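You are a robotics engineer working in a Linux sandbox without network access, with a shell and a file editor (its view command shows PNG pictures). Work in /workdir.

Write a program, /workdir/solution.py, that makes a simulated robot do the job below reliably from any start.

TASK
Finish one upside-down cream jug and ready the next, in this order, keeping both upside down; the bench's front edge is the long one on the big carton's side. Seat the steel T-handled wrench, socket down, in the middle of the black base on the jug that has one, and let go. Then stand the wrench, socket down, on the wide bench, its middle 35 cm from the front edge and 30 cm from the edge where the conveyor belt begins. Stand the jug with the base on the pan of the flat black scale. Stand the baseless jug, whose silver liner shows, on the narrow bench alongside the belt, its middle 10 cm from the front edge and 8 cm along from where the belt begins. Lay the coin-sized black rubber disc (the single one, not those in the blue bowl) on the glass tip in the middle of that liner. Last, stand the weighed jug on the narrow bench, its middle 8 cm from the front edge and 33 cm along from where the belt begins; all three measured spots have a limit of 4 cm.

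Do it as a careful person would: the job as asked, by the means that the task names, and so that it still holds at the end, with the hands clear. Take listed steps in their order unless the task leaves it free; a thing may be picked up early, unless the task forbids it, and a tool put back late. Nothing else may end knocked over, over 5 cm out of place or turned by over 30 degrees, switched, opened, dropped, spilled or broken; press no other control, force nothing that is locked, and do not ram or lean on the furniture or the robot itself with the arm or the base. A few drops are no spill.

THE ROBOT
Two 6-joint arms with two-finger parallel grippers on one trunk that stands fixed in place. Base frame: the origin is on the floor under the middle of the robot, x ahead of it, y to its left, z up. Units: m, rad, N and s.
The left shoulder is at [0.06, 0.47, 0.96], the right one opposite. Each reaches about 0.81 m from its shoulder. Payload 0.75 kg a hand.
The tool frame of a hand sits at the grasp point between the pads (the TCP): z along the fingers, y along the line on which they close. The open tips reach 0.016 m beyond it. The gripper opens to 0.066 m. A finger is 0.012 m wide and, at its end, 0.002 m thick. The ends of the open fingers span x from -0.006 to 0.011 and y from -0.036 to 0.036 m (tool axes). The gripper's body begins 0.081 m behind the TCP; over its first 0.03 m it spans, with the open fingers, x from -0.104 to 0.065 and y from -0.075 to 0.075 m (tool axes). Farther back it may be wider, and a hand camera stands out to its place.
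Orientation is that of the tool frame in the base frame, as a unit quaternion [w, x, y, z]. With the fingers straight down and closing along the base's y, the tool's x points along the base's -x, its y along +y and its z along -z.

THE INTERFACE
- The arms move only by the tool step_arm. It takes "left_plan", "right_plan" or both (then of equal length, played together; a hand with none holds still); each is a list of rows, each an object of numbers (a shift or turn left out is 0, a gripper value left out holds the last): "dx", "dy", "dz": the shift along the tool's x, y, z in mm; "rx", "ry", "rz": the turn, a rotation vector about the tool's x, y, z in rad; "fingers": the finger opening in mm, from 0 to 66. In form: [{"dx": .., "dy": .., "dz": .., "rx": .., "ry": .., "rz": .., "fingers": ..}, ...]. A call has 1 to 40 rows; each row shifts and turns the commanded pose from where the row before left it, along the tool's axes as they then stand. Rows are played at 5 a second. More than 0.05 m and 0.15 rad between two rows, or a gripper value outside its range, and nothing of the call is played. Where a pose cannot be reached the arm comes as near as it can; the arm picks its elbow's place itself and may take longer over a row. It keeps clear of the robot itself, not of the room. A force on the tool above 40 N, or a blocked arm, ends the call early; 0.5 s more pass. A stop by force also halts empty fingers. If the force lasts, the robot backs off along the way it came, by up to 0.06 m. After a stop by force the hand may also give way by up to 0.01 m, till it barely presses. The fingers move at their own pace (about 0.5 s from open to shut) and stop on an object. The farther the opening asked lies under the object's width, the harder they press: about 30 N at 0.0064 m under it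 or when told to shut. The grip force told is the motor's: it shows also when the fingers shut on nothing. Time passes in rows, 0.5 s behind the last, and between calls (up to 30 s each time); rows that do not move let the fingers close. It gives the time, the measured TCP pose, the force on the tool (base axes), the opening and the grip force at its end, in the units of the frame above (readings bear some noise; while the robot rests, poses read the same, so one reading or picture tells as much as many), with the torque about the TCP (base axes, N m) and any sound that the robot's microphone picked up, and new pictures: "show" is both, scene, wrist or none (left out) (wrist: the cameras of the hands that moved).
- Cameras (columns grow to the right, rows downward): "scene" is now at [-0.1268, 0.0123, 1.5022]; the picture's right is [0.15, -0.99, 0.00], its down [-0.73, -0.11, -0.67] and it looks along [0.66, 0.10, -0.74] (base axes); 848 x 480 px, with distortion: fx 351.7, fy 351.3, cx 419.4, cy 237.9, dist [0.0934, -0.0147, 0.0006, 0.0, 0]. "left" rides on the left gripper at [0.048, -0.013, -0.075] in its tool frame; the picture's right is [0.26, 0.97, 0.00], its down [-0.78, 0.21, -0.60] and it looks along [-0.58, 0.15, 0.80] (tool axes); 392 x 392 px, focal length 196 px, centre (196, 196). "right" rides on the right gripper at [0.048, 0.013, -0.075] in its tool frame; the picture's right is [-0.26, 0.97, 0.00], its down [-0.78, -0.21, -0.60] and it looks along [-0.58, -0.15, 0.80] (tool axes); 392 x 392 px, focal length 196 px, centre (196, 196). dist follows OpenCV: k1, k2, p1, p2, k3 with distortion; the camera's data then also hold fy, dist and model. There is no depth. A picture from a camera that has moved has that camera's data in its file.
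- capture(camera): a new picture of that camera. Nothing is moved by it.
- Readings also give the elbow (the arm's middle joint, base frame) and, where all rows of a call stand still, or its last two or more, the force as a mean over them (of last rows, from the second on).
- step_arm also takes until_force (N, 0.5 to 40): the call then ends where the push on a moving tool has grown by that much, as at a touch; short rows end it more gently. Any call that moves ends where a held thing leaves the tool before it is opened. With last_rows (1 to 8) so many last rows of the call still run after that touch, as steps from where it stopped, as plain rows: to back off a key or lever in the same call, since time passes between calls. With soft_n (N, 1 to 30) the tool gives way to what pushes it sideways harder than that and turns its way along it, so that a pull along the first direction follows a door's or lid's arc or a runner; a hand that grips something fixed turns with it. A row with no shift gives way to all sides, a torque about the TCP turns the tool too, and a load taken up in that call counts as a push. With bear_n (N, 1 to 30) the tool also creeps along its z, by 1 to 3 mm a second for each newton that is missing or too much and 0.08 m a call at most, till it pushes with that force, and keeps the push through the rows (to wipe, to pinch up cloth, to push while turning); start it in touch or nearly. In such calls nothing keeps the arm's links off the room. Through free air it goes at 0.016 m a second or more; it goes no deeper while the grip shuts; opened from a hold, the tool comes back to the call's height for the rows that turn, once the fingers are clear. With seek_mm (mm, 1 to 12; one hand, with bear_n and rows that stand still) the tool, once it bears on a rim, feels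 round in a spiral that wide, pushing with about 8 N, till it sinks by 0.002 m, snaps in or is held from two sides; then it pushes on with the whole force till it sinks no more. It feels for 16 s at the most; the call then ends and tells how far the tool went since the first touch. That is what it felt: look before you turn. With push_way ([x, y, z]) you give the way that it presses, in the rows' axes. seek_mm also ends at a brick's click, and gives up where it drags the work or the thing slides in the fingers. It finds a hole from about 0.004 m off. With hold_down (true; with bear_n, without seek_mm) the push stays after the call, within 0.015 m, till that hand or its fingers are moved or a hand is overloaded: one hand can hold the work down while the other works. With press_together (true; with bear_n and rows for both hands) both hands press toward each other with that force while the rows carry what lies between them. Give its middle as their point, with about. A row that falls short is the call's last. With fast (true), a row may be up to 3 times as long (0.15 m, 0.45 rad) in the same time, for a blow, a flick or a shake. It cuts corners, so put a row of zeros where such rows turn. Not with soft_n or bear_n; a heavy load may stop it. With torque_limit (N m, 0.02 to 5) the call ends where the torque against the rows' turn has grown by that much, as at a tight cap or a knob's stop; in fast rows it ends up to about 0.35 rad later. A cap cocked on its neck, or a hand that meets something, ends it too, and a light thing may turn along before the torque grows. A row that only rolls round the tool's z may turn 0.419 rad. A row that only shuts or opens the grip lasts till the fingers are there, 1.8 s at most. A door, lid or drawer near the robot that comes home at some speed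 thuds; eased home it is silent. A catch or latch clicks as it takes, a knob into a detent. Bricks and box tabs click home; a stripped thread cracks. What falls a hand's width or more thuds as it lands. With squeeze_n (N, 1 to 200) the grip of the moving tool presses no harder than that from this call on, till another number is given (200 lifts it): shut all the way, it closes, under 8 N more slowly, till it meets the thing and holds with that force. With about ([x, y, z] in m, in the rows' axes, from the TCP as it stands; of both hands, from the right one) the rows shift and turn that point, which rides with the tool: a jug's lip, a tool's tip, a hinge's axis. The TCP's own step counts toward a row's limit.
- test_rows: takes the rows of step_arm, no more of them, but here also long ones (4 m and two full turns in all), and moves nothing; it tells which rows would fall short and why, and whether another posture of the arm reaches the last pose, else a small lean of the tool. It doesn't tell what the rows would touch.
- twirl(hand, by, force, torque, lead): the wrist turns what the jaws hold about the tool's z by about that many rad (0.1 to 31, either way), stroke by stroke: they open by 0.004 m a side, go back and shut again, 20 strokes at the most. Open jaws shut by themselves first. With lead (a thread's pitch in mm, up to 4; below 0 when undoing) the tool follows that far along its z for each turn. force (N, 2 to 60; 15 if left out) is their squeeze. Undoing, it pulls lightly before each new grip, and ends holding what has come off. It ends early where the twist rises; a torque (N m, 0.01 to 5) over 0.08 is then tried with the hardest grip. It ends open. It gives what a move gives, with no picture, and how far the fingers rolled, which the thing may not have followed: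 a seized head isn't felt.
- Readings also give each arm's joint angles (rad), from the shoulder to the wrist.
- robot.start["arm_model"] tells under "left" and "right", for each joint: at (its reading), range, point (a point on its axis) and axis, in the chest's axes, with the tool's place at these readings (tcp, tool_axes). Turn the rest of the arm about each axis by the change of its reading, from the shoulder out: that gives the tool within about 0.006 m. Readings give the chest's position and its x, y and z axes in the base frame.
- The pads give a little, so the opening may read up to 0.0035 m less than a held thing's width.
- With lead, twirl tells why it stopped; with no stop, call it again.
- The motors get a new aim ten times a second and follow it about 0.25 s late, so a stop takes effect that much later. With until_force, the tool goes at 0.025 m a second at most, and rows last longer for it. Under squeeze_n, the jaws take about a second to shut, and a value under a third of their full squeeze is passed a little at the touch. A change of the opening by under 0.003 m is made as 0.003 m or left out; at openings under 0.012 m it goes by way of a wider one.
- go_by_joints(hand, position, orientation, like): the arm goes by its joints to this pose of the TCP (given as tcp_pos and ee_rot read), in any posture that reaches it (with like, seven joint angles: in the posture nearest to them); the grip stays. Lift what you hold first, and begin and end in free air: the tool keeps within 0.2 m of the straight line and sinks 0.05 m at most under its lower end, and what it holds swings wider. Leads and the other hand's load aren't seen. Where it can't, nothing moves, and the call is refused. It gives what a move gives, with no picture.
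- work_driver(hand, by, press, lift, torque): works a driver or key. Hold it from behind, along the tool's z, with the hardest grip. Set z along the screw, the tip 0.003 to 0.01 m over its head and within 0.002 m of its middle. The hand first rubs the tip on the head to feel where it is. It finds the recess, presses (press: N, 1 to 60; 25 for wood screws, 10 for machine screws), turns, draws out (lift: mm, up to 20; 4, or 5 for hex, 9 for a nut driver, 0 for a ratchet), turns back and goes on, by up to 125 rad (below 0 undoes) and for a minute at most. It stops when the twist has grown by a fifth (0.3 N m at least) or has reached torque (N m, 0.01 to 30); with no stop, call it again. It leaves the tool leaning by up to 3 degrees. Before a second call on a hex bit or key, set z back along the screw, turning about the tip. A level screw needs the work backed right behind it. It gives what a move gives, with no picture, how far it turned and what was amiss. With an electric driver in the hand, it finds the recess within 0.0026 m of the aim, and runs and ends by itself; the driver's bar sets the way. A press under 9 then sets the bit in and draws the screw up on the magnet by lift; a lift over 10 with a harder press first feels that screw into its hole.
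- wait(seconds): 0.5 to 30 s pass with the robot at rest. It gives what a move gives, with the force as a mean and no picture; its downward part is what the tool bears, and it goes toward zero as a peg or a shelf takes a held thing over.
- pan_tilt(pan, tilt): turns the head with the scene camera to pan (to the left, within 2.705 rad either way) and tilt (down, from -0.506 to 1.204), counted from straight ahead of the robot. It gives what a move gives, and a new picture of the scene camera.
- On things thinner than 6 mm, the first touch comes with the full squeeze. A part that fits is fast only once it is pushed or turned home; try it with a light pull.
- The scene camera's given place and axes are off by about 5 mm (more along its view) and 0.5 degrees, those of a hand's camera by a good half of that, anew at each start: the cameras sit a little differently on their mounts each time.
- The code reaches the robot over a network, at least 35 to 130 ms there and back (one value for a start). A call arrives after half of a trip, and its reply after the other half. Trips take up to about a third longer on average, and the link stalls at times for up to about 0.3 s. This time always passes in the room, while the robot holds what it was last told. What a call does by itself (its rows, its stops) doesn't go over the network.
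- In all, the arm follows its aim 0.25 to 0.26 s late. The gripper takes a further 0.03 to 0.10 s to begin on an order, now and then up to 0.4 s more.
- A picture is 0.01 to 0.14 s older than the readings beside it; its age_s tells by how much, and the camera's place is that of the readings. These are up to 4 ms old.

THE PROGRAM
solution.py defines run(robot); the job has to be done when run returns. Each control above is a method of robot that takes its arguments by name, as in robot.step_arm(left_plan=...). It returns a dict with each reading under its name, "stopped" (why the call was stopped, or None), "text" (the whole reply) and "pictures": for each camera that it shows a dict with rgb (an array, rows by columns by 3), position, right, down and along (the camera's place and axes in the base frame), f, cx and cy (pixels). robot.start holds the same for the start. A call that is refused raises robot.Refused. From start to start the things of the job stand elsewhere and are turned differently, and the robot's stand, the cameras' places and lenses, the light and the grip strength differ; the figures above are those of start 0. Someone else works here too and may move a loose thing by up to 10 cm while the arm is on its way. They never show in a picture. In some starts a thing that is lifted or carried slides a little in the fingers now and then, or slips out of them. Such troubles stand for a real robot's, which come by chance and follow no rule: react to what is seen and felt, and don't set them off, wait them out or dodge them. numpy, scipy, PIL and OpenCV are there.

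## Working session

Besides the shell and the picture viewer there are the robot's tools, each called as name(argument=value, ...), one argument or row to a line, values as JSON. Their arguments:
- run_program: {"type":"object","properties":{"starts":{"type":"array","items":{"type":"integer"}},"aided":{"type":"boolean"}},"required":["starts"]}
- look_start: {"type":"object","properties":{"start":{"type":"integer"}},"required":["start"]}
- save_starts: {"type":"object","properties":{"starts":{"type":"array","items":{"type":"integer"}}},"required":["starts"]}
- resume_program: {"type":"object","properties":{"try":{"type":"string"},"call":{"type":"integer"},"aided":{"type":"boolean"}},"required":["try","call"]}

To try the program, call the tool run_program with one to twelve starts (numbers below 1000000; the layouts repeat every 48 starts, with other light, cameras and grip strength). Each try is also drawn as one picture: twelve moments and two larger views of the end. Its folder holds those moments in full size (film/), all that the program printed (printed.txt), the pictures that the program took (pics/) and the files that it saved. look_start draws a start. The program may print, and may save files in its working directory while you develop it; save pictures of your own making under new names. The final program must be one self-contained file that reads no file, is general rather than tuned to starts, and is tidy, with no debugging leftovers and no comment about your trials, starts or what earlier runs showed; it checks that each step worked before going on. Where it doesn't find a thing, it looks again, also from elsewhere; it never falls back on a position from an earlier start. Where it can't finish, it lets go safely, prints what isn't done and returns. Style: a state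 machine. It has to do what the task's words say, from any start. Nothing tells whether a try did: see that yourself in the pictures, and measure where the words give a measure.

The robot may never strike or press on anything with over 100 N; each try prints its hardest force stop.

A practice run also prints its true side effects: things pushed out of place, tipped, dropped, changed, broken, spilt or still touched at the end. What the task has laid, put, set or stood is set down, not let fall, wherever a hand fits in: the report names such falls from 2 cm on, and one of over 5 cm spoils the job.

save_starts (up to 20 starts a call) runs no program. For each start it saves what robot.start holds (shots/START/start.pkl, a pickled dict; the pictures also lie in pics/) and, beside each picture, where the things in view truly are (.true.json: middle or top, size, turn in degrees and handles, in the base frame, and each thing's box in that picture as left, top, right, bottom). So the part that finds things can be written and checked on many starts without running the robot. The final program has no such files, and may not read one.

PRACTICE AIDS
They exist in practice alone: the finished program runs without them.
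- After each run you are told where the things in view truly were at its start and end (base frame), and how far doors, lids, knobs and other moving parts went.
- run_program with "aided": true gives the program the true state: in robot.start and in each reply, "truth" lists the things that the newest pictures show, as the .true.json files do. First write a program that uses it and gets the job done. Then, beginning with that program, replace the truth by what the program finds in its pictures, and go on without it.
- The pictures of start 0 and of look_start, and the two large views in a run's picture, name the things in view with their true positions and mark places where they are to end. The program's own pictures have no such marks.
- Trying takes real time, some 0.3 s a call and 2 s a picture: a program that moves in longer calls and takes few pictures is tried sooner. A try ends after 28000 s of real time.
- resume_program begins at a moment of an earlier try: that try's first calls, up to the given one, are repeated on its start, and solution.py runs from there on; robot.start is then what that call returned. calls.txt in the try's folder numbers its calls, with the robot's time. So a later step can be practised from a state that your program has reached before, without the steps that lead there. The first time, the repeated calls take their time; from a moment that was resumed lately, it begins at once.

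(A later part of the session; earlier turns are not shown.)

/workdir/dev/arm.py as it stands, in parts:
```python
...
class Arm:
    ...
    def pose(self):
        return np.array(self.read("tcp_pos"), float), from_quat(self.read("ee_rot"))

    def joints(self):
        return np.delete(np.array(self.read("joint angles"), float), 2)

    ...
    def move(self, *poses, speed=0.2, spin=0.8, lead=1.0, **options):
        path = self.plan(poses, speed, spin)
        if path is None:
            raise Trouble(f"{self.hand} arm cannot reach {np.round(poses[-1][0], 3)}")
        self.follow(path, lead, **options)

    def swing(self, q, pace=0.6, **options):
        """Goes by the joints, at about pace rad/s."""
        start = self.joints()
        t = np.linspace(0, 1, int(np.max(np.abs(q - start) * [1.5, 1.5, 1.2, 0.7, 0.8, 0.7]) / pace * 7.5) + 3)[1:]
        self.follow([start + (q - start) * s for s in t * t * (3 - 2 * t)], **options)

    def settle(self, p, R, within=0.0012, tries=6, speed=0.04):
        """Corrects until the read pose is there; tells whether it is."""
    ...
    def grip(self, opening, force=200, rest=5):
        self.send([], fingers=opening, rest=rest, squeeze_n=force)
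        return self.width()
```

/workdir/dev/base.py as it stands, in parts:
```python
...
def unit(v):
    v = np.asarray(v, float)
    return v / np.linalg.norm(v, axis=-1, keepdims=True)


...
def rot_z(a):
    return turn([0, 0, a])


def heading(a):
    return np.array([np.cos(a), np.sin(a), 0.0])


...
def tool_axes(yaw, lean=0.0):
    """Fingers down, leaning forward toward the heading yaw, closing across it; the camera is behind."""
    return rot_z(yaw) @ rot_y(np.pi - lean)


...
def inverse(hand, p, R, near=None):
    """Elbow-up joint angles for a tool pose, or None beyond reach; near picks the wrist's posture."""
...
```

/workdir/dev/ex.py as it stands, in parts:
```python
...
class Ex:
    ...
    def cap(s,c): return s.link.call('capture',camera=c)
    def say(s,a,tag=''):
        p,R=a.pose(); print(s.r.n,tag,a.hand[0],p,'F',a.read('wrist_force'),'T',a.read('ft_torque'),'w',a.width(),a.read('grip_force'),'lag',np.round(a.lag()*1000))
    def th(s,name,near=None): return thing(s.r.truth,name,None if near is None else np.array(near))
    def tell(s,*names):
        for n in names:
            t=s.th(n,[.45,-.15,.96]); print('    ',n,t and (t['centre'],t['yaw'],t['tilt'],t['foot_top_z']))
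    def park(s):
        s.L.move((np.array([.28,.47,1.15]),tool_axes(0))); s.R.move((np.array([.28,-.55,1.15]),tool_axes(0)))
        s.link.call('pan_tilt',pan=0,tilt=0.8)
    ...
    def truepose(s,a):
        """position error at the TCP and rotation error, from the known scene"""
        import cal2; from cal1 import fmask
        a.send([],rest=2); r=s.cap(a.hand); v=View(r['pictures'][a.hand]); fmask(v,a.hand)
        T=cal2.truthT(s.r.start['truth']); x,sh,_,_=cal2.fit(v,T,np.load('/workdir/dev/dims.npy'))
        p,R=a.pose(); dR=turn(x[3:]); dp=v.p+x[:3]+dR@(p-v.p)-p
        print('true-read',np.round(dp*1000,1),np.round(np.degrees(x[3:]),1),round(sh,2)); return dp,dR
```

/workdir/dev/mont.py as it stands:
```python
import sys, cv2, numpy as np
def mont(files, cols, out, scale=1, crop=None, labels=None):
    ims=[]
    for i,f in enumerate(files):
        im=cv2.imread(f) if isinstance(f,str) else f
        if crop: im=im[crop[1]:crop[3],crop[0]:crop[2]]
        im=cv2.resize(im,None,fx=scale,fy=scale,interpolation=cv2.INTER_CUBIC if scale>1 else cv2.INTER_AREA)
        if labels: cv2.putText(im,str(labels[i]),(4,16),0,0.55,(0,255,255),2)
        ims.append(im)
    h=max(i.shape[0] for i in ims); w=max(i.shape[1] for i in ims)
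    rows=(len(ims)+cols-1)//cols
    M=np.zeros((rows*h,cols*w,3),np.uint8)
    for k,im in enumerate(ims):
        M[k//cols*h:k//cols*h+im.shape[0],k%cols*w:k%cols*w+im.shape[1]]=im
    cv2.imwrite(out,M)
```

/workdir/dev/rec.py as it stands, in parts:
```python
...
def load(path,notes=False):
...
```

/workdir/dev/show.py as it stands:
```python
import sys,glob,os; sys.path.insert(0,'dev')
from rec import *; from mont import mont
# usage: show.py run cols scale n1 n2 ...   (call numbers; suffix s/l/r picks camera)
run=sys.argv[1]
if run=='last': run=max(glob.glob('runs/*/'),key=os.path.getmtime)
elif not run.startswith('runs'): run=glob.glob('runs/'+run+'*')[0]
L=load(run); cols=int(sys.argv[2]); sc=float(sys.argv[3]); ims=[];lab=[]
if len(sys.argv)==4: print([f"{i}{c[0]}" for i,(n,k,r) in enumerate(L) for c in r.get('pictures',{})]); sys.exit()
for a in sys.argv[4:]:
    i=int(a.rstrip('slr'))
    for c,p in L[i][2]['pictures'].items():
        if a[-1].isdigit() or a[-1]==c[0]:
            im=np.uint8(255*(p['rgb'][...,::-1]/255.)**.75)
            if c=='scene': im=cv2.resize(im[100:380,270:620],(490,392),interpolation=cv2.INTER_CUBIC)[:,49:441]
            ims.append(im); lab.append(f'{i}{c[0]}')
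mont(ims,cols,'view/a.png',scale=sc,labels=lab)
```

View /workdir/view/a.png

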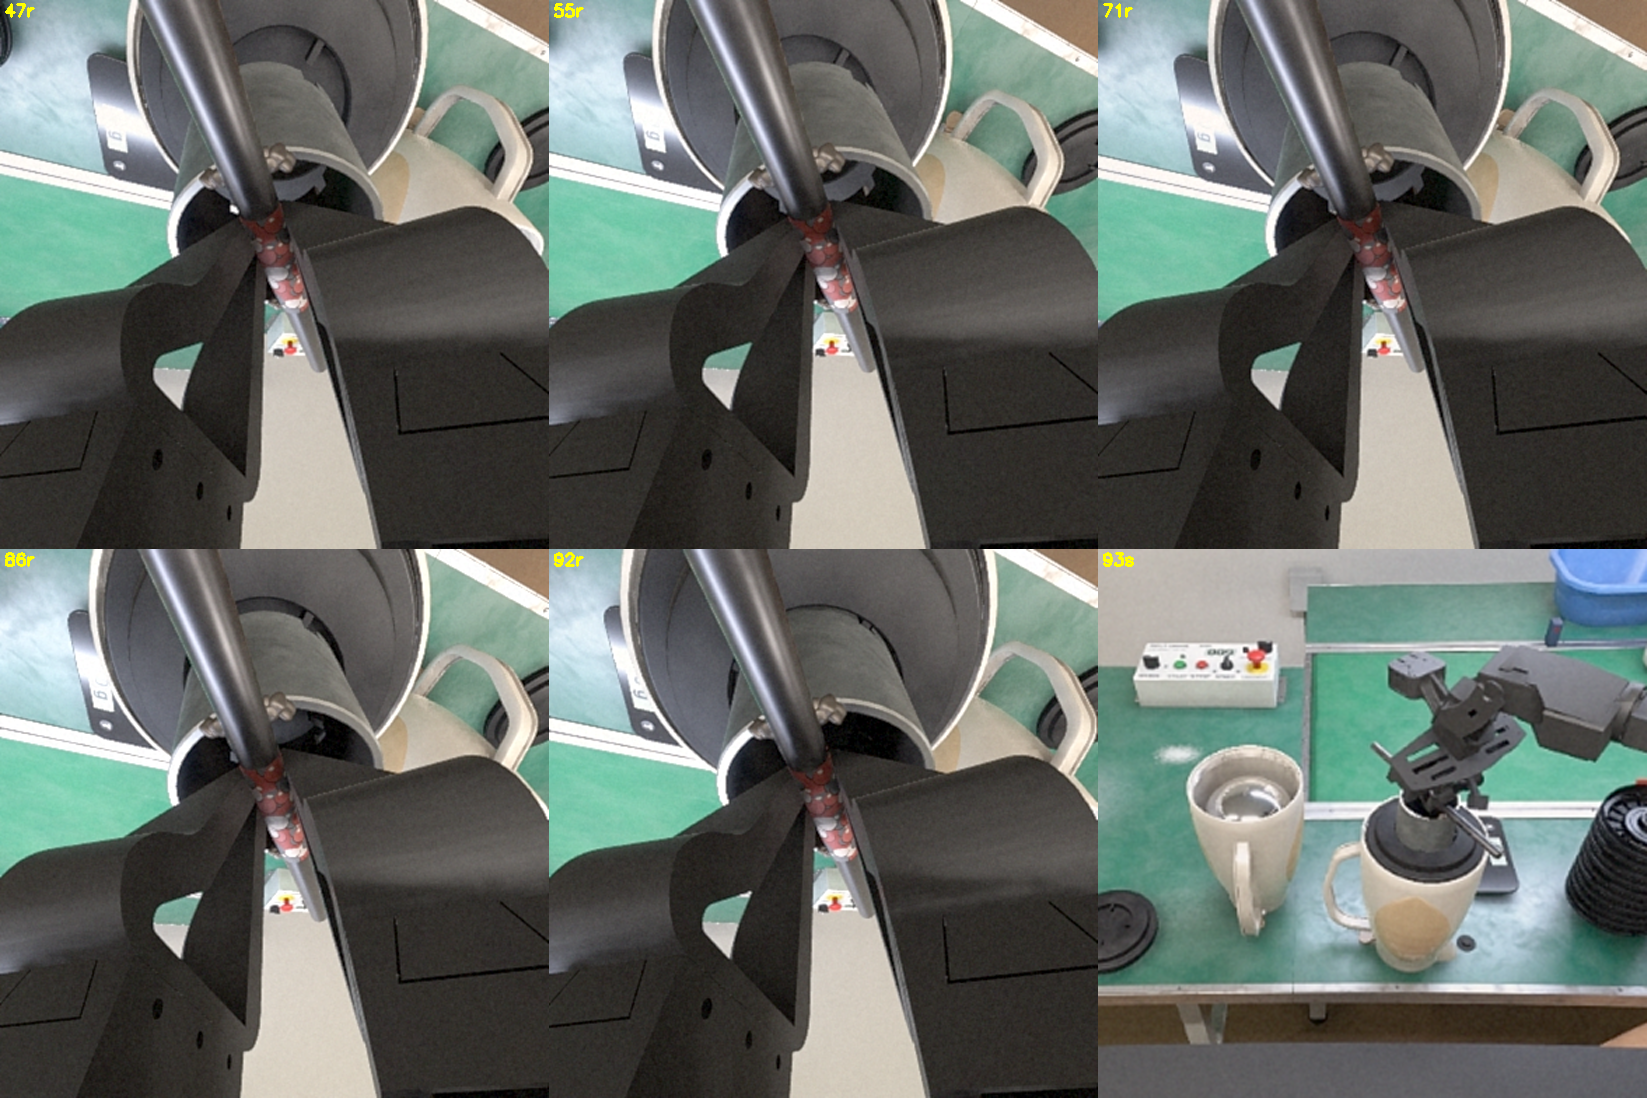

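```bash
cd /workdir && cat dev/cal2.py dev/cal1.py | head -120; sed -n 85,96p runs/008_start4/calls.txt | cut -c1-200; python3 - <<'E'
import sys; sys.path.insert(0,'dev')
from rec import *
L=load('runs/008_start4')
for t in L[3][2]['truth']: print(t)
E
```

```text
import sys; sys.path.insert(0,'dev')
from vis import *; from rec import *; import viz, pickle
from cal1 import fmask,pose
from mont import mont
from scipy.optimize import least_squares
names='rim_o rim_i rec_r rec_z lug_w lug_z front trim rail0 rail0z rail1 rail1z wr_o wr_z wr_i rod_r far farz'.split()
d0=np.array([.0755,.072,.037,.974,.0015,.972,-0.002,0.012,.345,.72,.38,.725,.034,.78,.031,.005,.80,.725])
def model(T,d,cam):
    c=T['c']; fx=c[0]-.078
    M=np.vstack([ring(d[0],.962,90,-1),ring(d[1],.962,90,1),ring(d[2],d[3],50,1)]); M[:,:2]+=c[:2]; M=[M]
    for k in range(4):
        a=np.radians(78)+k*np.pi/2
        for s in (1,-1):
            n=heading(a+s*np.pi/2); o=np.r_[c[:2],d[5]]+n*d[4]
            M.append(line(o+heading(a)*0.028,o+heading(a)*0.034,n,3,-1))
    X=np.array([1.,0,0]); y0,y1=c[1]-.4,c[1]+.5
    L=[line([fx+d[6],y0,.72],[fx+d[6],y1,.72],-X,50,-1),line([fx+d[7],y0,.72],[fx+d[7],y1,.72],X,50,-1),
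       line([fx+d[8],y0+.1,d[9]],[fx+d[8],c[1]+.16,d[9]],-X,30,-1),line([fx+d[10],y0+.1,d[11]],[fx+d[10],c[1]+.16,d[11]],X,30,-1)]
    w=np.vstack([ring(d[12],d[13],30,-1),ring(d[14],d[13],30,1)]); w[:,:2]+=T['w'][:2]; L.append(w)
    b=np.vstack([ring(d[0],.962,50,-1)]); b[:,:2]+=T['b'][:2]; L.append(b)
    b=ring(.0145,.722,16,1); b[:,:2]+=T['d'][:2]; L.append(b)
    L=np.vstack(L)
    return np.vstack(M+[L])
def visible(T,M,cam):
    ok=np.ones(len(M),bool)
    for c,r,z in ((T['c'],.082,.962),(T['c'],.075,.85),(T['c'],.065,.78),(T['c']+[.081,-.328,0],.08,.91),(T['c']+[.081,-.328,0],.08,.82),(T['c']+[.081,-.328,0],.08,.74),(T['b'],.08,.85),(T['b'],.08,.95),(T['c']+[.172,-.08,0],.0,.74)):
        low=M[:,2]<z-0.01
        q=cam+(M[:,:3]-cam)*((z-cam[2])/(M[:,2]-cam[2]))[:,None]
        ok&=~(low&(np.hypot(*(q[:,:2]-c[:2]).T)<r))
    n=unit(M[:,:3]-cam); top=(M[:,2]>.95)&(np.hypot(*(M[:,:2]-T['b'][:2]).T)<.09)
    ok&=~(top&((n*M[:,3:6]).sum(1)<0.1))
    sc=(np.abs(M[:,1]-(T['c'][1]-.078))<.13)&(np.abs(M[:,0]-T['c'][0]-.267)<.012)
    return ok&~sc
def fit(v,T,d,x0=None,reaches=(6,4,3,2,1.5)):
    M=model(T,d,v.p); ok=visible(T,M,v.p); im=v.log[...,0]; M=M[ok]
    def outl(x):
        P=pose(v,x); return v.project(M[:,:3],P),v.project(M[:,:3]+1e-4*M[:,3:6],P),M[:,6]
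    if x0 is None:
        best=-1; gx=cv2.GaussianBlur(im,(0,0),2)
        for dx in np.arange(-.024,.025,.004):
          for dy in np.arange(-.024,.025,.004):
            for dz in (-.01,0,.01):
              x=np.array([dx,dy,dz,0,0,0]); uv,o,s=[a[90:180] for a in outl(x)]; n=unit(o-uv)
              sc=((v.sample(gx,uv+2*n)-v.sample(gx,uv-2*n))*s*v.sees(uv)).sum()
              if sc>best: best,x0=sc,x
    x,sh,n=fit_edges(v,im,outl,x0,[.02]*3+[.06]*3,reaches=reaches,prior=np.zeros(6))
    return x,sh,ok,outl
def truthT(tr):
    c=np.array(thing(tr,'jug base',np.array([.4,-.12,.96]))['centre'])
    return dict(c=c,w=c+[.01,-.166,0],d=c+[.002,-.088,0],b=np.array(thing(tr,'glass tip of the liner')['top']))
if __name__=='__main__':
    V=[]
    for run in ('005_start4','005_start7'):
        L=load('runs/'+run); T=truthT(L[0][2]['truth'])
        for k in (4,12,20,36,44,57,61,65,69,73,77):
            v=View(L[k][2]['pictures']['right']); fmask(v,'right'); V.append([v,T,None])
    L=pickle.load(open('runs/004_start0/log.pkl','rb')); T=truthT(L[0][1]['truth'])
    for k in (6,9,10,12,13):
        v=View(L[k][1]['pictures']['right']); fmask(v,'right'); V.append([v,T,None])
    d=d0.copy()
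    for it in range(4):
        obs=[]
        for e in V:
            x,sh,ok,outl=fit(e[0],e[1],d,e[2],reaches=(8,6,4,4) if it<2 else (3,2,2)); e[2]=x
            uv,o,s=outl(x); l=fit_edges.last
            obs.append((ok,l['found'],unit(o-uv),l['trust']))
        def res(z):
            dd=z[:len(d0)]/1000; out=[(dd-d0)/0.02]
            for i,(e,(ok,f,n,t)) in enumerate(zip(V,obs)):
                x=z[len(d0)+6*i:][:6]/1000
                out.append(((e[0].project(model(e[1],dd,None)[ok,:3],pose(e[0],x))-f)*n).sum(1)*t); out.append(x/np.array([.02]*3+[.06]*3))
            return np.concatenate(out)
        z=np.concatenate([d]+[e[2] for e in V])*1000
        import scipy.sparse as sp
        S=sp.lil_matrix((len(res(z)),len(z))); S[:,:len(d0)]=1; r=len(d0)
        for i,o in enumerate(obs): S[r:r+len(o[3])+6,len(d0)+6*i:len(d0)+6*i+6]=1; r+=len(o[3])+6
        s=least_squares(res,z,loss='cauchy',f_scale=0.5 if it>1 else 1.5,jac_sparsity=S,max_nfev=25,diff_step=None,x_scale='jac')
        d=s.x[:len(d0)]/1000
        for i,e in enumerate(V): e[2]=s.x[len(d0)+6*i:][:6]/1000
        print({n:round(float(a),4) for n,a in zip(names,d)},np.median(np.abs(s.fun[s.fun!=0])))
    np.save('dev/dims.npy',d)
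    for e in V: print(np.round(e[2][:3]*1000,1),np.round(np.degrees(e[2][3:]),1))
    ims=[]
    for e in (V[0],V[23]):
        x,sh,ok,outl=fit(e[0],e[1],d,e[2],reaches=(2,)); im=viz.up(dict(rgb=e[0].rgb),2,.7)
        for u,s in zip(outl(x)[0],fit_edges.last['seen']):
            if s: cv2.circle(im,tuple(np.int32((u+.5)*2)),1,(0,0,255),-1)
        ims.append(im)
    mont(ims,2,'view/a.png')
import sys; sys.path.insert(0,'dev')
from vis import *; from rec import *; import viz
from mont import mont
def fmask(v,h):
    m=np.ones((392,392),np.uint8)
    for P in ([(0,235),(128,165),(143,172),(112,360),(85,392),(0,392)],[(250,134),(392,148),(392,392),(330,392),(325,320),(250,160)],[(0,380),(392,368),(392,392),(0,392)]):
        P=np.array(P)
        if h=='left': P[:,0]=392-P[:,0]
        cv2.fillPoly(m,[P],0)
    v.free=m
def model(c,fx,d):
    M=[ring(d[0],d[1],90,-1),ring(d[2],d[3],90,1),ring(d[4],d[5],50,1)]
    M=np.vstack(M); M[:,:2]+=c[:2]
    for k in range(4):
        a=np.radians(78)+k*np.pi/2
        for s in (1,-1):
            n=heading(a+s*np.pi/2); o=np.r_[c[:2],d[7]]+n*d[6]
            M=np.vstack([M,line(o+heading(a)*0.028,o+heading(a)*0.034,n,3,-1)])
    return np.vstack([M,line([fx+d[8],c[1]-.45,.72],[fx+d[8],c[1]-.12,.72],[-1,0,0],30,-1),line([fx+d[9],c[1]-.45,d[10]],[fx+d[9],c[1]+.15,d[10]],[1,0,0],40,-1)])
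d0=np.array([.0755,.962,.072,.962,.037,.974,.0015,.972,-0.002,.37,.725])
def pose(v,x): return v.p+x[:3],turn(x[3:6])@v.R
def fit(v,c,fx,d,x0=None,reaches=(8,5,3,2,1.5)):
    M=model(c,fx,d); im=v.log[...,0]
    def outl(x):
        P=pose(v,x); return v.project(M[:,:3],P),v.project(M[:,:3]+1e-4*M[:,3:6],P),M[:,6]
    if x0 is None:
        best=-1
        gx=cv2.GaussianBlur(im,(0,0),2)
        for dx in np.arange(-.024,.025,.003):
          for dy in np.arange(-.024,.025,.003):
            for dz in (-.01,0,.01):
85 103.5 s step_arm
86 103.7 s capture
87 105.1 s step_arm
88 105.2 s capture
89 106.7 s step_arm
90 106.8 s capture
91 108.9 s step_arm
92 109.0 s capture
93 109.2 s capture
94 111.3 s step_arm
95 111.4 s capture
96 112.5 s step_arm
{'name': 'socket wrench', 'centre': [0.388, -0.288, 0.756], 'size': [0.22, 0.07, 0.072], 'yaw': -136.0, 'tilt': 0, 'foot_top_z': [0.72, 0.792], 'handles': [[0.335, -0.339, 0.786], [0.441, -0.237, 0.786]]}
{'name': 'jug base', 'centre': [0.378, -0.122, 0.96], 'size': [0.144, 0.144, 0.028], 'yaw': 78.0, 'tilt': 0, 'foot_top_z': [0.946, 0.974], 'handles': [[0.331, -0.112, 0.971], [0.425, -0.132, 0.971]]}
{'name': 'end bench', 'top': [0.73, 0.8, 0.72], 'size': [1.46, 0.82], 'yaw': -90.0}
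{'name': 'based vacuum jug', 'centre': [0.383, -0.098, 0.841], 'size': [0.205, 0.155, 0.242], 'yaw': 78.0, 'tilt': 0, 'foot_top_z': [0.72, 0.962], 'handles': [[0.403, -0.006, 0.827]]}
{'name': 'baseless vacuum jug', 'centre': [0.454, 0.11, 0.841], 'size': [0.205, 0.155, 0.242], 'yaw': 180.0, 'tilt': 0, 'foot_top_z': [0.72, 0.962], 'handles': [[0.36, 0.111, 0.827]]}
{'name': 'rubber tip guard', 'centre': [0.38, -0.21, 0.724], 'size': [0.029, 0.029, 0.008], 'yaw': -90.0, 'tilt': 0, 'foot_top_z': [0.72, 0.728]}
{'name': 'glass tip of the liner', 'top': [0.479, 0.11, 0.943], 'size': [0.032, 0.032], 'yaw': 60.0}
{'name': 'jug base', 'centre': [0.459, -0.45, 0.896], 'size': [0.144, 0.144, 0.028], 'yaw': -52.0, 'tilt': 180, 'foot_top_z': [0.882, 0.91], 'handles': [[0.421, -0.48, 0.885], [0.497, -0.421, 0.885], [0.459, -0.45, 0.902]]}
{'name': 'jug base', 'centre': [0.461, -0.45, 0.878], 'size': [0.144, 0.144, 0.028], 'yaw': 80.0, 'tilt': 180, 'foot_top_z': [0.864, 0.892], 'handles': [[0.508, -0.458, 0.867], [0.413, -0.441, 0.867], [0.461, -0.45, 0.884]]}
{'name': 'jug base', 'centre': [0.461, -0.45, 0.86], 'size': [0.144, 0.144, 0.028], 'yaw': -171.0, 'tilt': 180, 'foot_top_z': [0.846, 0.874], 'handles': [[0.453, -0.403, 0.849], [0.468, -0.497, 0.849], [0.461, -0.45, 0.866]]}
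{'name': 'jug base', 'centre': [0.46, -0.45, 0.842], 'size': [0.144, 0.144, 0.028], 'yaw': 35.0, 'tilt': 180, 'foot_top_z': [0.828, 0.856], 'handles': [[0.487, -0.489, 0.831], [0.432, -0.41, 0.831], [0.46, -0.45, 0.848]]}
{'name': 'jug base', 'centre': [0.461, -0.45, 0.824], 'size': [0.144, 0.144, 0.028], 'yaw': 156.0, 'tilt': 180, 'foot_top_z': [0.81, 0.838], 'handles': [[0.48, -0.406, 0.813], [0.441, -0.494, 0.813], [0.461, -0.45, 0.83]]}
{'name': 'jug base', 'centre': [0.376, -0.571, 0.77], 'size': [0.144, 0.144, 0.028], 'yaw': 108.0, 'tilt': 180, 'foot_top_z': [0.756, 0.784], 'handles': [[0.422, -0.557, 0.759], [0.33, -0.586, 0.759], [0.376, -0.571, 0.776]]}
{'name': 'jug base', 'centre': [0.46, -0.45, 0.806], 'size': [0.144, 0.144, 0.028], 'yaw': 62.0, 'tilt': 180, 'foot_top_z': [0.792, 0.82], 'handles': [[0.503, -0.472, 0.795], [0.418, -0.428, 0.795], [0.46, -0.45, 0.812]]}
{'name': 'jug base', 'centre': [0.376, -0.572, 0.752], 'size': [0.144, 0.144, 0.028], 'yaw': 62.0, 'tilt': 180, 'foot_top_z': [0.738, 0.766], 'handles': [[0.418, -0.594, 0.741], [0.333, -0.549, 0.741], [0.376, -0.572, 0.758]]}
{'name': 'jug base', 'centre': [0.384, -0.87, 0.914], 'size': [0.144, 0.144, 0.028], 'yaw': 148.0, 'tilt': 180, 'foot_top_z': [0.9, 0.928], 'handles': [[0.41, -0.829, 0.903], [0.359, -0.91, 0.903], [0.384, -0.87, 0.92]]}
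```

```bash
cd /workdir && cat > solution.py <<'E'
import sys; sys.path.insert(0,'/workdir/dev')
from ex import *
def run(robot):
    e=Ex(robot); a=e.R
    p,R=a.pose(); a.move((p+[0,0,.002],R),speed=.02); a.grip(.03); a.move((p+[0,0,.08],R),speed=.05)
    e.cap('right'); e.tell('socket wrench','jug base')
    a.move((np.array([.28,-.55,1.15]),tool_axes(0))); e.cap('scene')
    a=e.L
    t=e.th('socket wrench'); H=np.array(t['handles']); m=H.mean(0); d=unit(H[1]-H[0]); d*=np.sign(d[0])
    g=m-0.05*d
    az=np.arctan2(*(g-SHOULDER['left'])[1::-1]); lean=np.radians(60)
    def axes(az,d):
        z=tool_axes(az,lean)[:,2]; x=-unit(d-z*(d@z)); return np.array([x,np.cross(z,x),z]).T
    R=axes(az,d); z=R[:,2]
    q=inverse('left',g-.10*z+[0,0,.03],R); print(q, inverse('left',g,R))
    a.swing(q,rest=2); e.cap('left'); e.say(a); e.cap('scene')
    a.move((g-.08*z,R),rest=2,speed=.08); a.settle(g-.08*z,R); e.cap('left'); e.say(a)
    a.move((g-.04*z,R),rest=2,speed=.05); a.settle(g-.04*z,R); e.cap('left'); e.say(a)
    a.grip(.04)
    a.move((g,R),rest=2,speed=.04); a.settle(g,R); e.cap('left'); e.say(a); e.cap('scene');e.tell('socket wrench','jug base')
    a.grip(0); e.cap('left'); e.say(a); e.tell('socket wrench','jug base')
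    a.move((g+[0,0,.04],R),rest=2,speed=.03); e.cap('left'); e.say(a); e.cap('scene'); e.tell('socket wrench','jug base')
    print(e.th('socket wrench'))
    goal=np.array([.65,.35,.786]); az2=np.arctan2(*(goal-SHOULDER['left'])[1::-1]); R2=rot_z(az2-az)@R; g2=goal+rot_z(az2-az)@(g-m)
    a.swing(inverse('left',g2+[0,0,.28],R2,a.joints()),pace=.4,rest=2); e.cap('left'); e.say(a); print(a.joints()); print(e.th('socket wrench'))
    q=inverse('left',g2+[0,0,.04],R2); print(q)
    a.swing(q,pace=.4,rest=2); e.cap('left'); e.say(a); print(a.joints()); print(e.th('socket wrench'));e.cap('scene')
    for dz in (.02,.01,0,-.005,-.01,-.015):
        a.move((g2+[0,0,dz],R2),speed=.03); e.cap('left'); e.say(a); e.tell('socket wrench')
    a.grip(.04); e.cap('left'); e.tell('socket wrench')
    a.move((g2-.08*R2[:,2],R2),speed=.05); e.cap('left'); e.tell('socket wrench')
E
```

```text
(no output)
```

resume_program(
  try="008_start4",
  call=91,
  aided=true,
)

```text
start 4: the program ran to its end; ended at 177 s after 52 calls; force stops 0; side effects: none; picture: runs/009_start4/film.png
truly, at the start (base frame, m): socket wrench middle [0.388, -0.288, 0.756], turned -136.0 degrees; jug base middle [0.378, -0.122, 0.96], turned 78.0 degrees; based vacuum jug middle [0.383, -0.098, 0.841], turned 78.0 degrees; baseless vacuum jug middle [0.454, 0.11, 0.841], turned 180.0 degrees; rubber tip guard middle [0.38, -0.21, 0.724], turned -90.0 degrees; glass tip of the liner top [0.479, 0.11, 0.943], turned 60.0 degrees; jug base middle [0.459, -0.45, 0.896], turned -52.0 degrees; jug base middle [0.461, -0.45, 0.878], turned 80.0 degrees; jug base middle [0.461, -0.45, 0.86], turned -171.0 degrees; jug base middle [0.46, -0.45, 0.842], turned 35.0 degrees; jug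 lid middle [0.379, -0.119, 0.729], turned to 0.0 degrees (shut 0.0, open 70.0); jug base middle [0.461, -0.45, 0.824], turned 156.0 degrees; jug base middle [0.46, -0.45, 0.806], turned 62.0 degrees; jug lid middle [0.476, 0.11, 0.729], turned to 0.0 degrees (shut 0.0, open 70.0)
truly, at the end (base frame, m): socket wrench middle [0.645, 0.338, 0.756], turned -123.0 degrees; jug base middle [0.378, -0.121, 0.96], turned 74.0 degrees; based vacuum jug middle [0.384, -0.097, 0.841], turned 74.0 degrees; baseless vacuum jug middle [0.454, 0.11, 0.841], turned 180.0 degrees; rubber tip guard middle [0.38, -0.21, 0.724], turned -90.0 degrees; glass tip of the liner top [0.479, 0.11, 0.943], turned 60.0 degrees; jug base middle [0.4, 0.33, 0.734], turned -90.0 degrees; jug base middle [0.459, -0.45, 0.896], turned -52.0 degrees; jug base middle [0.461, -0.45, 0.878], turned 80.0 degrees; jug base middle [0.461, -0.45, 0.86], turned -171.0 degrees; jug base middle [0.46, -0.45, 0.842], turned 35.0 degrees; jug base middle [0.461, -0.45, 0.824], turned 156.0 degrees; jug base middle [0.376, -0.571, 0.77], turned 108.0 degrees; jug base middle [0.46, -0.45, 0.806], turned 62.0 degrees; jug base middle [0.376, -0.572, 0.752], turned 62.0 degrees; jug base middle [0.384, -0.87, 0.914], turned 148.0 degrees
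truly, parts that move: jug lid turns from 0 (shut) to 70 (open) degrees: 0 at the start, 0 to 0 on the way, 0 at the end; jug lid turns from 0 (shut) to 70 (open) degrees: 0 at the start, 0 to 0 on the way, 0 at the end; jug lid turns from 0 (shut) to 70 (open) degrees: 0 at the start, 0 to 0 on the way, 0 at the end; stop button slides from 0 (shut) to 4 (open) mm: -0 at the start, -0 to -0 on the way, -0 at the end; start button slides from 0 (shut) to 4 (open) mm: -0 at the start, -0 to -0 on the way, -0 at the end; speed dial turns from -110 (shut) to 110 (open) degrees: 0 at the start, 0 to 0 on the way, 0 at the end
```

```bash
cd /workdir && cat runs/009_start4/out.txt | cut -c1-260; python3 dev/show.py 009 4 1
```

```text
     socket wrench ([0.378, -0.121, 1.0], -148.0, 0, [0.964, 1.036])
     jug base ([0.378, -0.122, 0.96], 78.0, 0, [0.946, 0.974])
[ 1.151   0.202   1.476  -0.      0.4164  1.642 ] [ 1.151   0.5533  1.1988 -0.      0.3423  1.642 ]
8  l [ 0.2994 -0.0707  1.0974] F [-2.5, 8.7, -0.7] T [0.36, 0.24, 0.01] w 0.066 0.0 lag [  3.  -1.  12. -21.   6.  12.]
14  l [ 0.3083 -0.0845  1.0698] F [-5.6, 12.6, -4.2] T [0.08, -0.1, -0.02] w 0.066 0.1 lag [  2.   0.  23. -20.  -6.   2.]
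18  l [ 0.3223 -0.1156  1.0506] F [6.8, -19.8, 1.7] T [0.43, 0.12, 0.0] w 0.066 0.1 lag [ 11.  41.  -2. -33.  11.  22.]
25  l [ 0.335  -0.1473  1.0302] F [-0.2, -1.1, 2.6] T [-0.38, -0.08, -0.01] w 0.04 0.1 lag [ 4.  3.  2. -6.  3. -6.]
     socket wrench ([0.378, -0.121, 1.0], -148.0, 0, [0.964, 1.036])
     jug base ([0.378, -0.122, 0.96], 78.0, 0, [0.946, 0.974])
28  l [ 0.333  -0.1475  1.0289] F [-0.2, -0.9, 5.2] T [0.29, 0.19, 0.07] w 0.0072 32.9 lag [ 6.  1. 11. -4. -6. -1.]
     socket wrench ([0.377, -0.122, 1.002], -153.0, 3, [0.959, 1.044])
     jug base ([0.378, -0.121, 0.96], 75.0, 0, [0.946, 0.974])
30  l [ 0.3357 -0.1477  1.0622] F [-0.7, 2.0, -12.4] T [-0.56, 0.09, 0.02] w 0.0072 33.0 lag [  9.  54.  19. -16.   1.  21.]
     socket wrench ([0.381, -0.123, 1.033], -155.0, 4, [0.993, 1.074])
     jug base ([0.378, -0.121, 0.96], 74.0, 0, [0.946, 0.974])
{'name': 'socket wrench', 'centre': [0.381, -0.123, 1.033], 'size': [0.22, 0.07, 0.072], 'yaw': -155.0, 'tilt': 4, 'foot_top_z': [0.993, 1.074], 'handles': [[0.315, -0.156, 1.062], [0.447, -0.094, 1.065]]}
33  l [0.6474 0.301  1.0675] F [19.3, -7.8, -3.7] T [-0.08, 0.43, 0.1] w 0.0072 32.7 lag [ 5. 50.  1. 15. 12.  5.]
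[ 0.309  0.298  1.48  -0.276  0.33   1.979]
{'name': 'socket wrench', 'centre': [0.652, 0.349, 1.039], 'size': [0.22, 0.07, 0.072], 'yaw': -101.0, 'tilt': 3, 'foot_top_z': [1.0, 1.077], 'handles': [[0.64, 0.276, 1.069], [0.668, 0.42, 1.07]]}
[ 0.3136  0.7043  1.7104  0.3044 -0.3318  1.4099]
35  l [0.6479 0.298  0.8293] F [2.6, 0.5, 1.8] T [-0.2, 0.54, -0.13] w 0.0072 33.0 lag [-1.  6. -3. -9. 18. 23.]
[ 0.314  0.7    1.707  0.29  -0.326  1.424]
{'name': 'socket wrench', 'centre': [0.654, 0.337, 0.8], 'size': [0.22, 0.07, 0.072], 'yaw': -104.0, 'tilt': 3, 'foot_top_z': [0.762, 0.838], 'handles': [[0.638, 0.266, 0.83], [0.673, 0.408, 0.831]]}
38  l [0.6465 0.299  0.8066] F [-12.9, 3.9, 3.6] T [-0.21, 0.58, -0.03] w 0.0072 33.0 lag [ 1.  6. 16. -2. 11. 18.]
     socket wrench ([0.653, 0.338, 0.777], -104.0, 3, [0.739, 0.816])
40  l [0.6481 0.3007 0.7961] F [-11.2, 2.3, 3.9] T [-0.21, 0.5, -0.02] w 0.0072 33.0 lag [ 3.  8. 12. -4.  7. 15.]
     socket wrench ([0.654, 0.34, 0.767], -104.0, 3, [0.728, 0.806])
42  l [0.648  0.3002 0.7872] F [-12.9, 5.1, 4.1] T [-0.18, 0.29, -0.15] w 0.0072 32.7 lag [-2.  7. 10. -1. 10. 13.]
     socket wrench ([0.653, 0.339, 0.758], -104.0, 3, [0.719, 0.796])
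44  l [0.6485 0.2994 0.7866] F [-10.8, 3.8, 7.5] T [-0.05, 0.45, 0.06] w 0.0072 33.5 lag [-0. -1.  9.  5.  7.  2.]
     socket wrench ([0.654, 0.338, 0.757], -104.0, 2, [0.719, 0.796])
46  l [0.6509 0.2977 0.7853] F [-13.8, 4.4, 10.9] T [0.04, 0.01, 0.11] w 0.0072 33.3 lag [  6. -11.   3.   9.   1. -11.]
     socket wrench ([0.657, 0.337, 0.757], -103.0, 2, [0.718, 0.796])
48  l [0.6522 0.2953 0.7839] F [-7.5, 0.1, 15.4] T [0.12, 0.44, -0.03] w 0.007 32.8 lag [ 10. -23.  -5.  -6.  -9.  -4.]
     socket wrench ([0.655, 0.336, 0.758], -101.0, 3, [0.716, 0.8])
     socket wrench ([0.654, 0.337, 0.756], -101.0, 0, [0.72, 0.792])
     socket wrench ([0.645, 0.338, 0.756], -123.0, 0, [0.72, 0.792])
['4r', '6s', '8l', '9s', '14l', '18l', '25l', '26s', '28l', '30l', '31s', '33l', '35l', '36s', '38l', '40l', '42l', '44l', '46l', '48l', '50l', '52l']
```

```bash
cd /workdir && python3 dev/show.py 009 4 1 8l 14l 18l 25l 28l 30l 31s 35l 44l 50l 52l 36s
```

```text
(no output)
```

View /workdir/view/a.png

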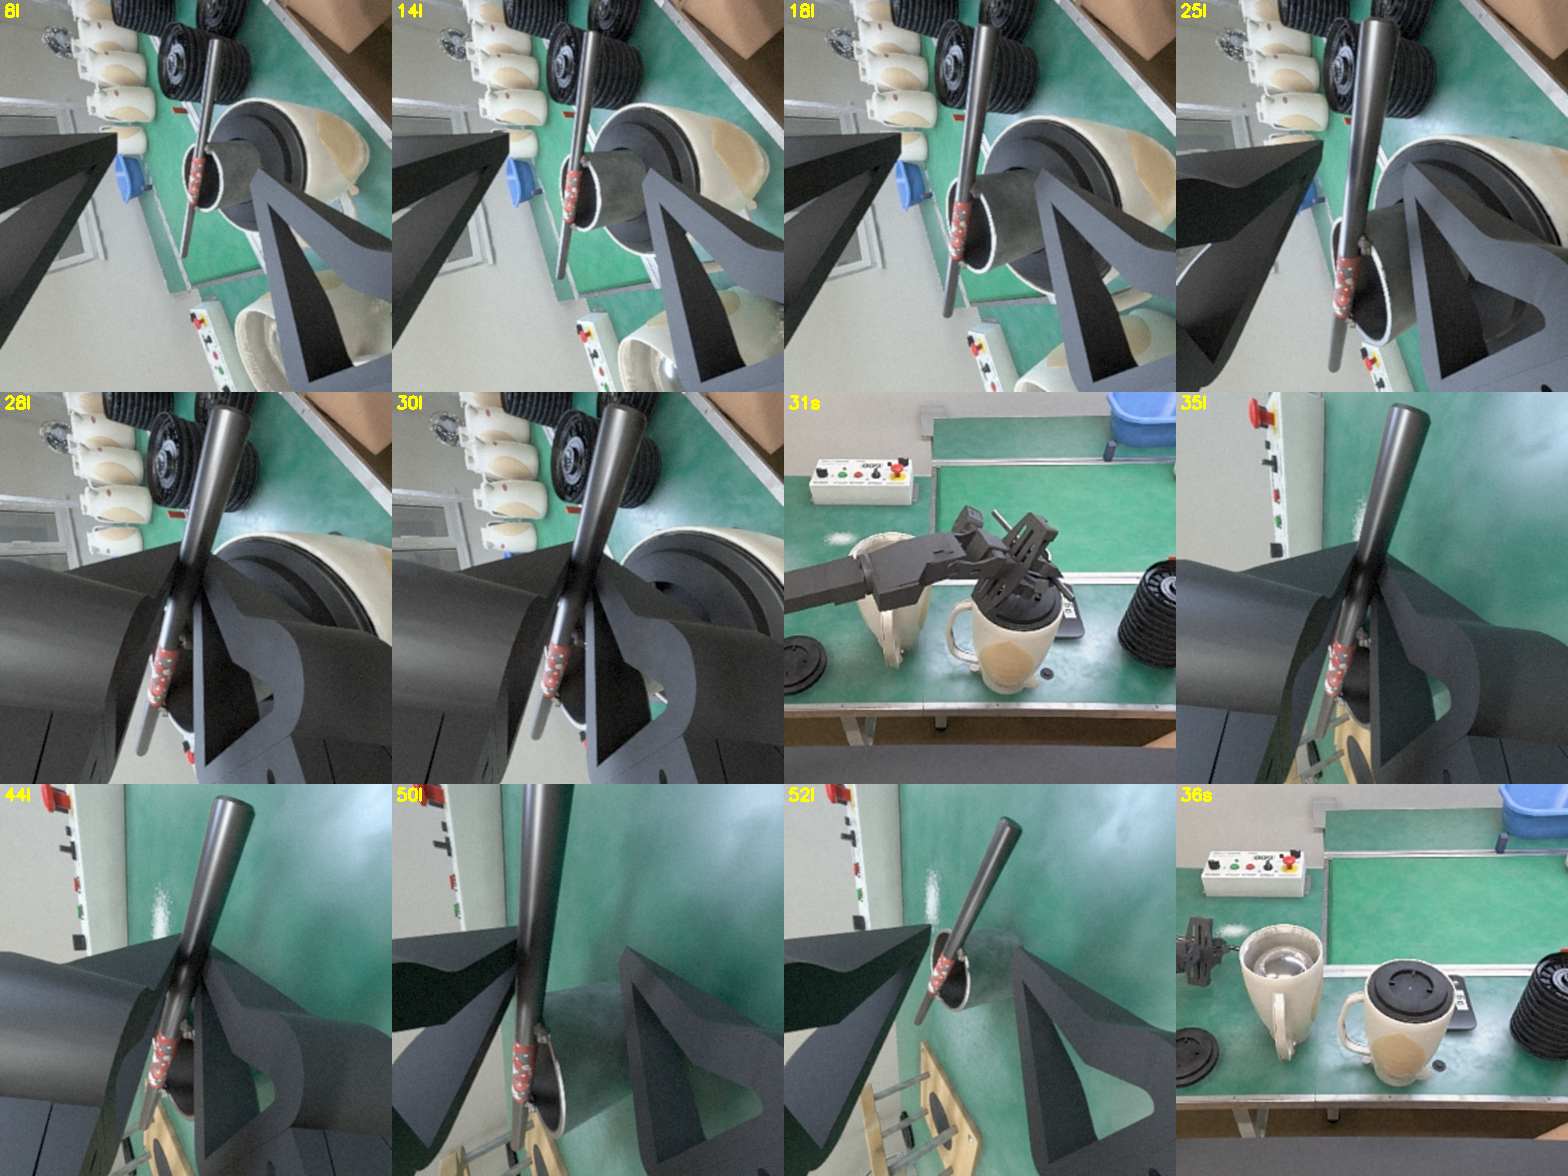

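```bash
cd /workdir && tail -3 runs/009_start4/calls.txt; cat > solution.py <<'E'
import sys; sys.path.insert(0,'/workdir/dev')
from ex import *
def run(robot):
    e=Ex(robot); e.park(); e.cap('scene')
    def axis(name):
        t=e.th(name); c=np.array(t['centre'])-0.025*heading(np.radians(t['yaw'])); c[2]=.72; return c
    def down(a,g,R,names,steps=(.02,.01,.004,0,-.004,-.008)):
        for dz in steps:
            a.move((g+[0,0,dz],R),speed=.03); e.cap(a.hand); e.say(a,dz); e.tell(*names)
    # based jug to the scale
    a=e.R; c=axis('based vacuum jug'); phi=np.radians(-80); R=tool_axes(phi+np.pi/2,.25)
    g=c+heading(phi)*.048+[0,0,.982-.72]
    a.move((g+[0,0,.1],R)); dp,dR=e.truepose(a); R=dR.T@R; g=g-dp
    a.move((g+[0,0,.03],R),rest=2); e.cap('right'); a.grip(.044); a.settle(g+[0,0,.02],R); e.cap('right')
    a.move((g,R),speed=.03); a.settle(g,R); e.cap('right'); e.say(a); a.grip(0); e.say(a); e.cap('right')
    a.move((g+[0,0,.045],R),speed=.04); e.cap('right'); e.say(a); e.tell('based vacuum jug')
    s=np.array([c[0]+.172,c[1]-.06,.738]); g2=g+s-c
    a.move((g2+[0,0,.027],R),speed=.08); e.cap('right'); e.say(a); e.tell('based vacuum jug'); e.cap('scene')
    down(a,g2,R,['based vacuum jug'])
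    a.move((g2+[0,0,.001],R),speed=.03,lead=0); e.say(a); a.grip(.044); e.say(a)
    a.move((g2+[0,0,.06],R),speed=.05); e.cap('right');  e.tell('based vacuum jug')
    a.move((np.array([.28,-.55,1.15]),tool_axes(0))); e.cap('scene')
    # baseless jug
    a=e.L; b=axis('baseless vacuum jug'); phi=np.radians(60); R=tool_axes(phi-np.pi/2,.25)
    g=b+heading(phi)*.074+[0,0,.945-.72]
    a.move((g+[0,0,.14],R),rest=2); e.cap('left')
    a.move((g+[0,0,.05],R),rest=2); a.settle(g+[0,0,.05],R); e.cap('left'); a.grip(.036)
    a.move((g,R),speed=.03); a.settle(g,R); e.cap('left'); e.say(a); e.tell('baseless vacuum jug'); a.grip(0); e.say(a); e.cap('left'); e.tell('baseless vacuum jug')
    a.move((g+[0,0,.03],R),speed=.04); e.cap('left'); e.say(a); e.tell('baseless vacuum jug'); e.cap('scene')
    s=np.array([c[0]+.022,c[1]+.092,.72]); g2=g+s-b
    a.move((g2+[0,0,.03],R),speed=.08); e.cap('left'); e.say(a); e.tell('baseless vacuum jug'); e.cap('scene')
    down(a,g2,R,['baseless vacuum jug'])
    a.move((g2+[0,0,.001],R),speed=.03,lead=0); e.say(a); a.grip(.036); e.say(a)
    a.move((g2+[0,0,.08],R),speed=.05); e.cap('left');  e.tell('baseless vacuum jug')
    a.move((np.array([.28,.47,1.15]),tool_axes(0))); e.cap('scene')
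    # disc
    a=e.R; d=np.array(e.th('rubber tip guard')['centre']); R=tool_axes(np.radians(-60),0); g=d.copy(); g[2]=.72+.017
    a.move((g+[0,0,.3],R),rest=2); e.cap('right')
    a.move((g+[0,0,.12],R),rest=2); e.cap('right')
    a.move((g+[0,0,.04],R),rest=2); a.settle(g+[0,0,.04],R); e.cap('right'); e.cap('scene')
E
```

```text
141 173.1 s capture
142 176.8 s step_arm
143 176.9 s capture
```

run_program(
  starts=[4],
  aided=true,
)

```text
start 4: the program ran to its end; ended at 116 s after 93 calls; force stops 0; side effects: none; picture: runs/010_start4/film.png
truly, at the start (base frame, m): socket wrench middle [0.388, -0.288, 0.756], turned -136.0 degrees; jug base middle [0.378, -0.122, 0.96], turned 78.0 degrees; based vacuum jug middle [0.383, -0.098, 0.841], turned 78.0 degrees; baseless vacuum jug middle [0.454, 0.11, 0.841], turned 180.0 degrees; rubber tip guard middle [0.38, -0.21, 0.724], turned -90.0 degrees; glass tip of the liner top [0.479, 0.11, 0.943], turned 60.0 degrees; jug base middle [0.459, -0.45, 0.896], turned -52.0 degrees; jug base middle [0.461, -0.45, 0.878], turned 80.0 degrees; jug base middle [0.461, -0.45, 0.86], turned -171.0 degrees; jug base middle [0.46, -0.45, 0.842], turned 35.0 degrees; jug lid middle [0.379, -0.119, 0.729], turned to 0.0 degrees (shut 0.0, open 70.0); jug base middle [0.461, -0.45, 0.824], turned 156.0 degrees; jug base middle [0.46, -0.45, 0.806], turned 62.0 degrees; jug lid middle [0.476, 0.11, 0.729], turned to 0.0 degrees (shut 0.0, open 70.0)
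truly, at the end (base frame, m): socket wrench middle [0.39, -0.289, 0.756], turned -142.0 degrees; jug base middle [0.545, -0.174, 0.978], turned 74.0 degrees; end bench top [0.73, 0.8, 0.72], turned -90.0 degrees; based vacuum jug middle [0.552, -0.15, 0.859], turned 74.0 degrees; baseless vacuum jug middle [0.372, -0.027, 0.841], turned 178.0 degrees; rubber tip guard middle [0.38, -0.21, 0.724], turned -90.0 degrees; glass tip of the liner top [0.397, -0.028, 0.943], turned 58.0 degrees; kitchen scale middle [0.55, -0.2, 0.729], turned 0.0 degrees; jug base middle [0.459, -0.45, 0.77], turned 9.0 degrees; jug base middle [0.46, -0.45, 0.788], turned -36.0 degrees; jug base middle [0.46, -0.449, 0.752], turned 172.0 degrees; jug base middle [0.46, -0.45, 0.806], turned 62.0 degrees; jug base middle [0.46, -0.45, 0.734], turned -157.0 degrees; jug base middle [0.461, -0.45, 0.824], turned 156.0 degrees; jug base middle [0.46, -0.45, 0.842], turned 35.0 degrees; jug base middle [0.461, -0.45, 0.86], turned -171.0 degrees
truly, parts that move: jug lid turns from 0 (shut) to 70 (open) degrees: 0 at the start, 0 to 0 on the way, 0 at the end; jug lid turns from 0 (shut) to 70 (open) degrees: 0 at the start, 0 to 0 on the way, 0 at the end; jug lid turns from 0 (shut) to 70 (open) degrees: 0 at the start, 0 to 0 on the way, 0 at the end; kitchen scale tare button slides from 0 (shut) to 2 (open) mm: -0 at the start, -0 to -0 on the way, -0 at the end
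```

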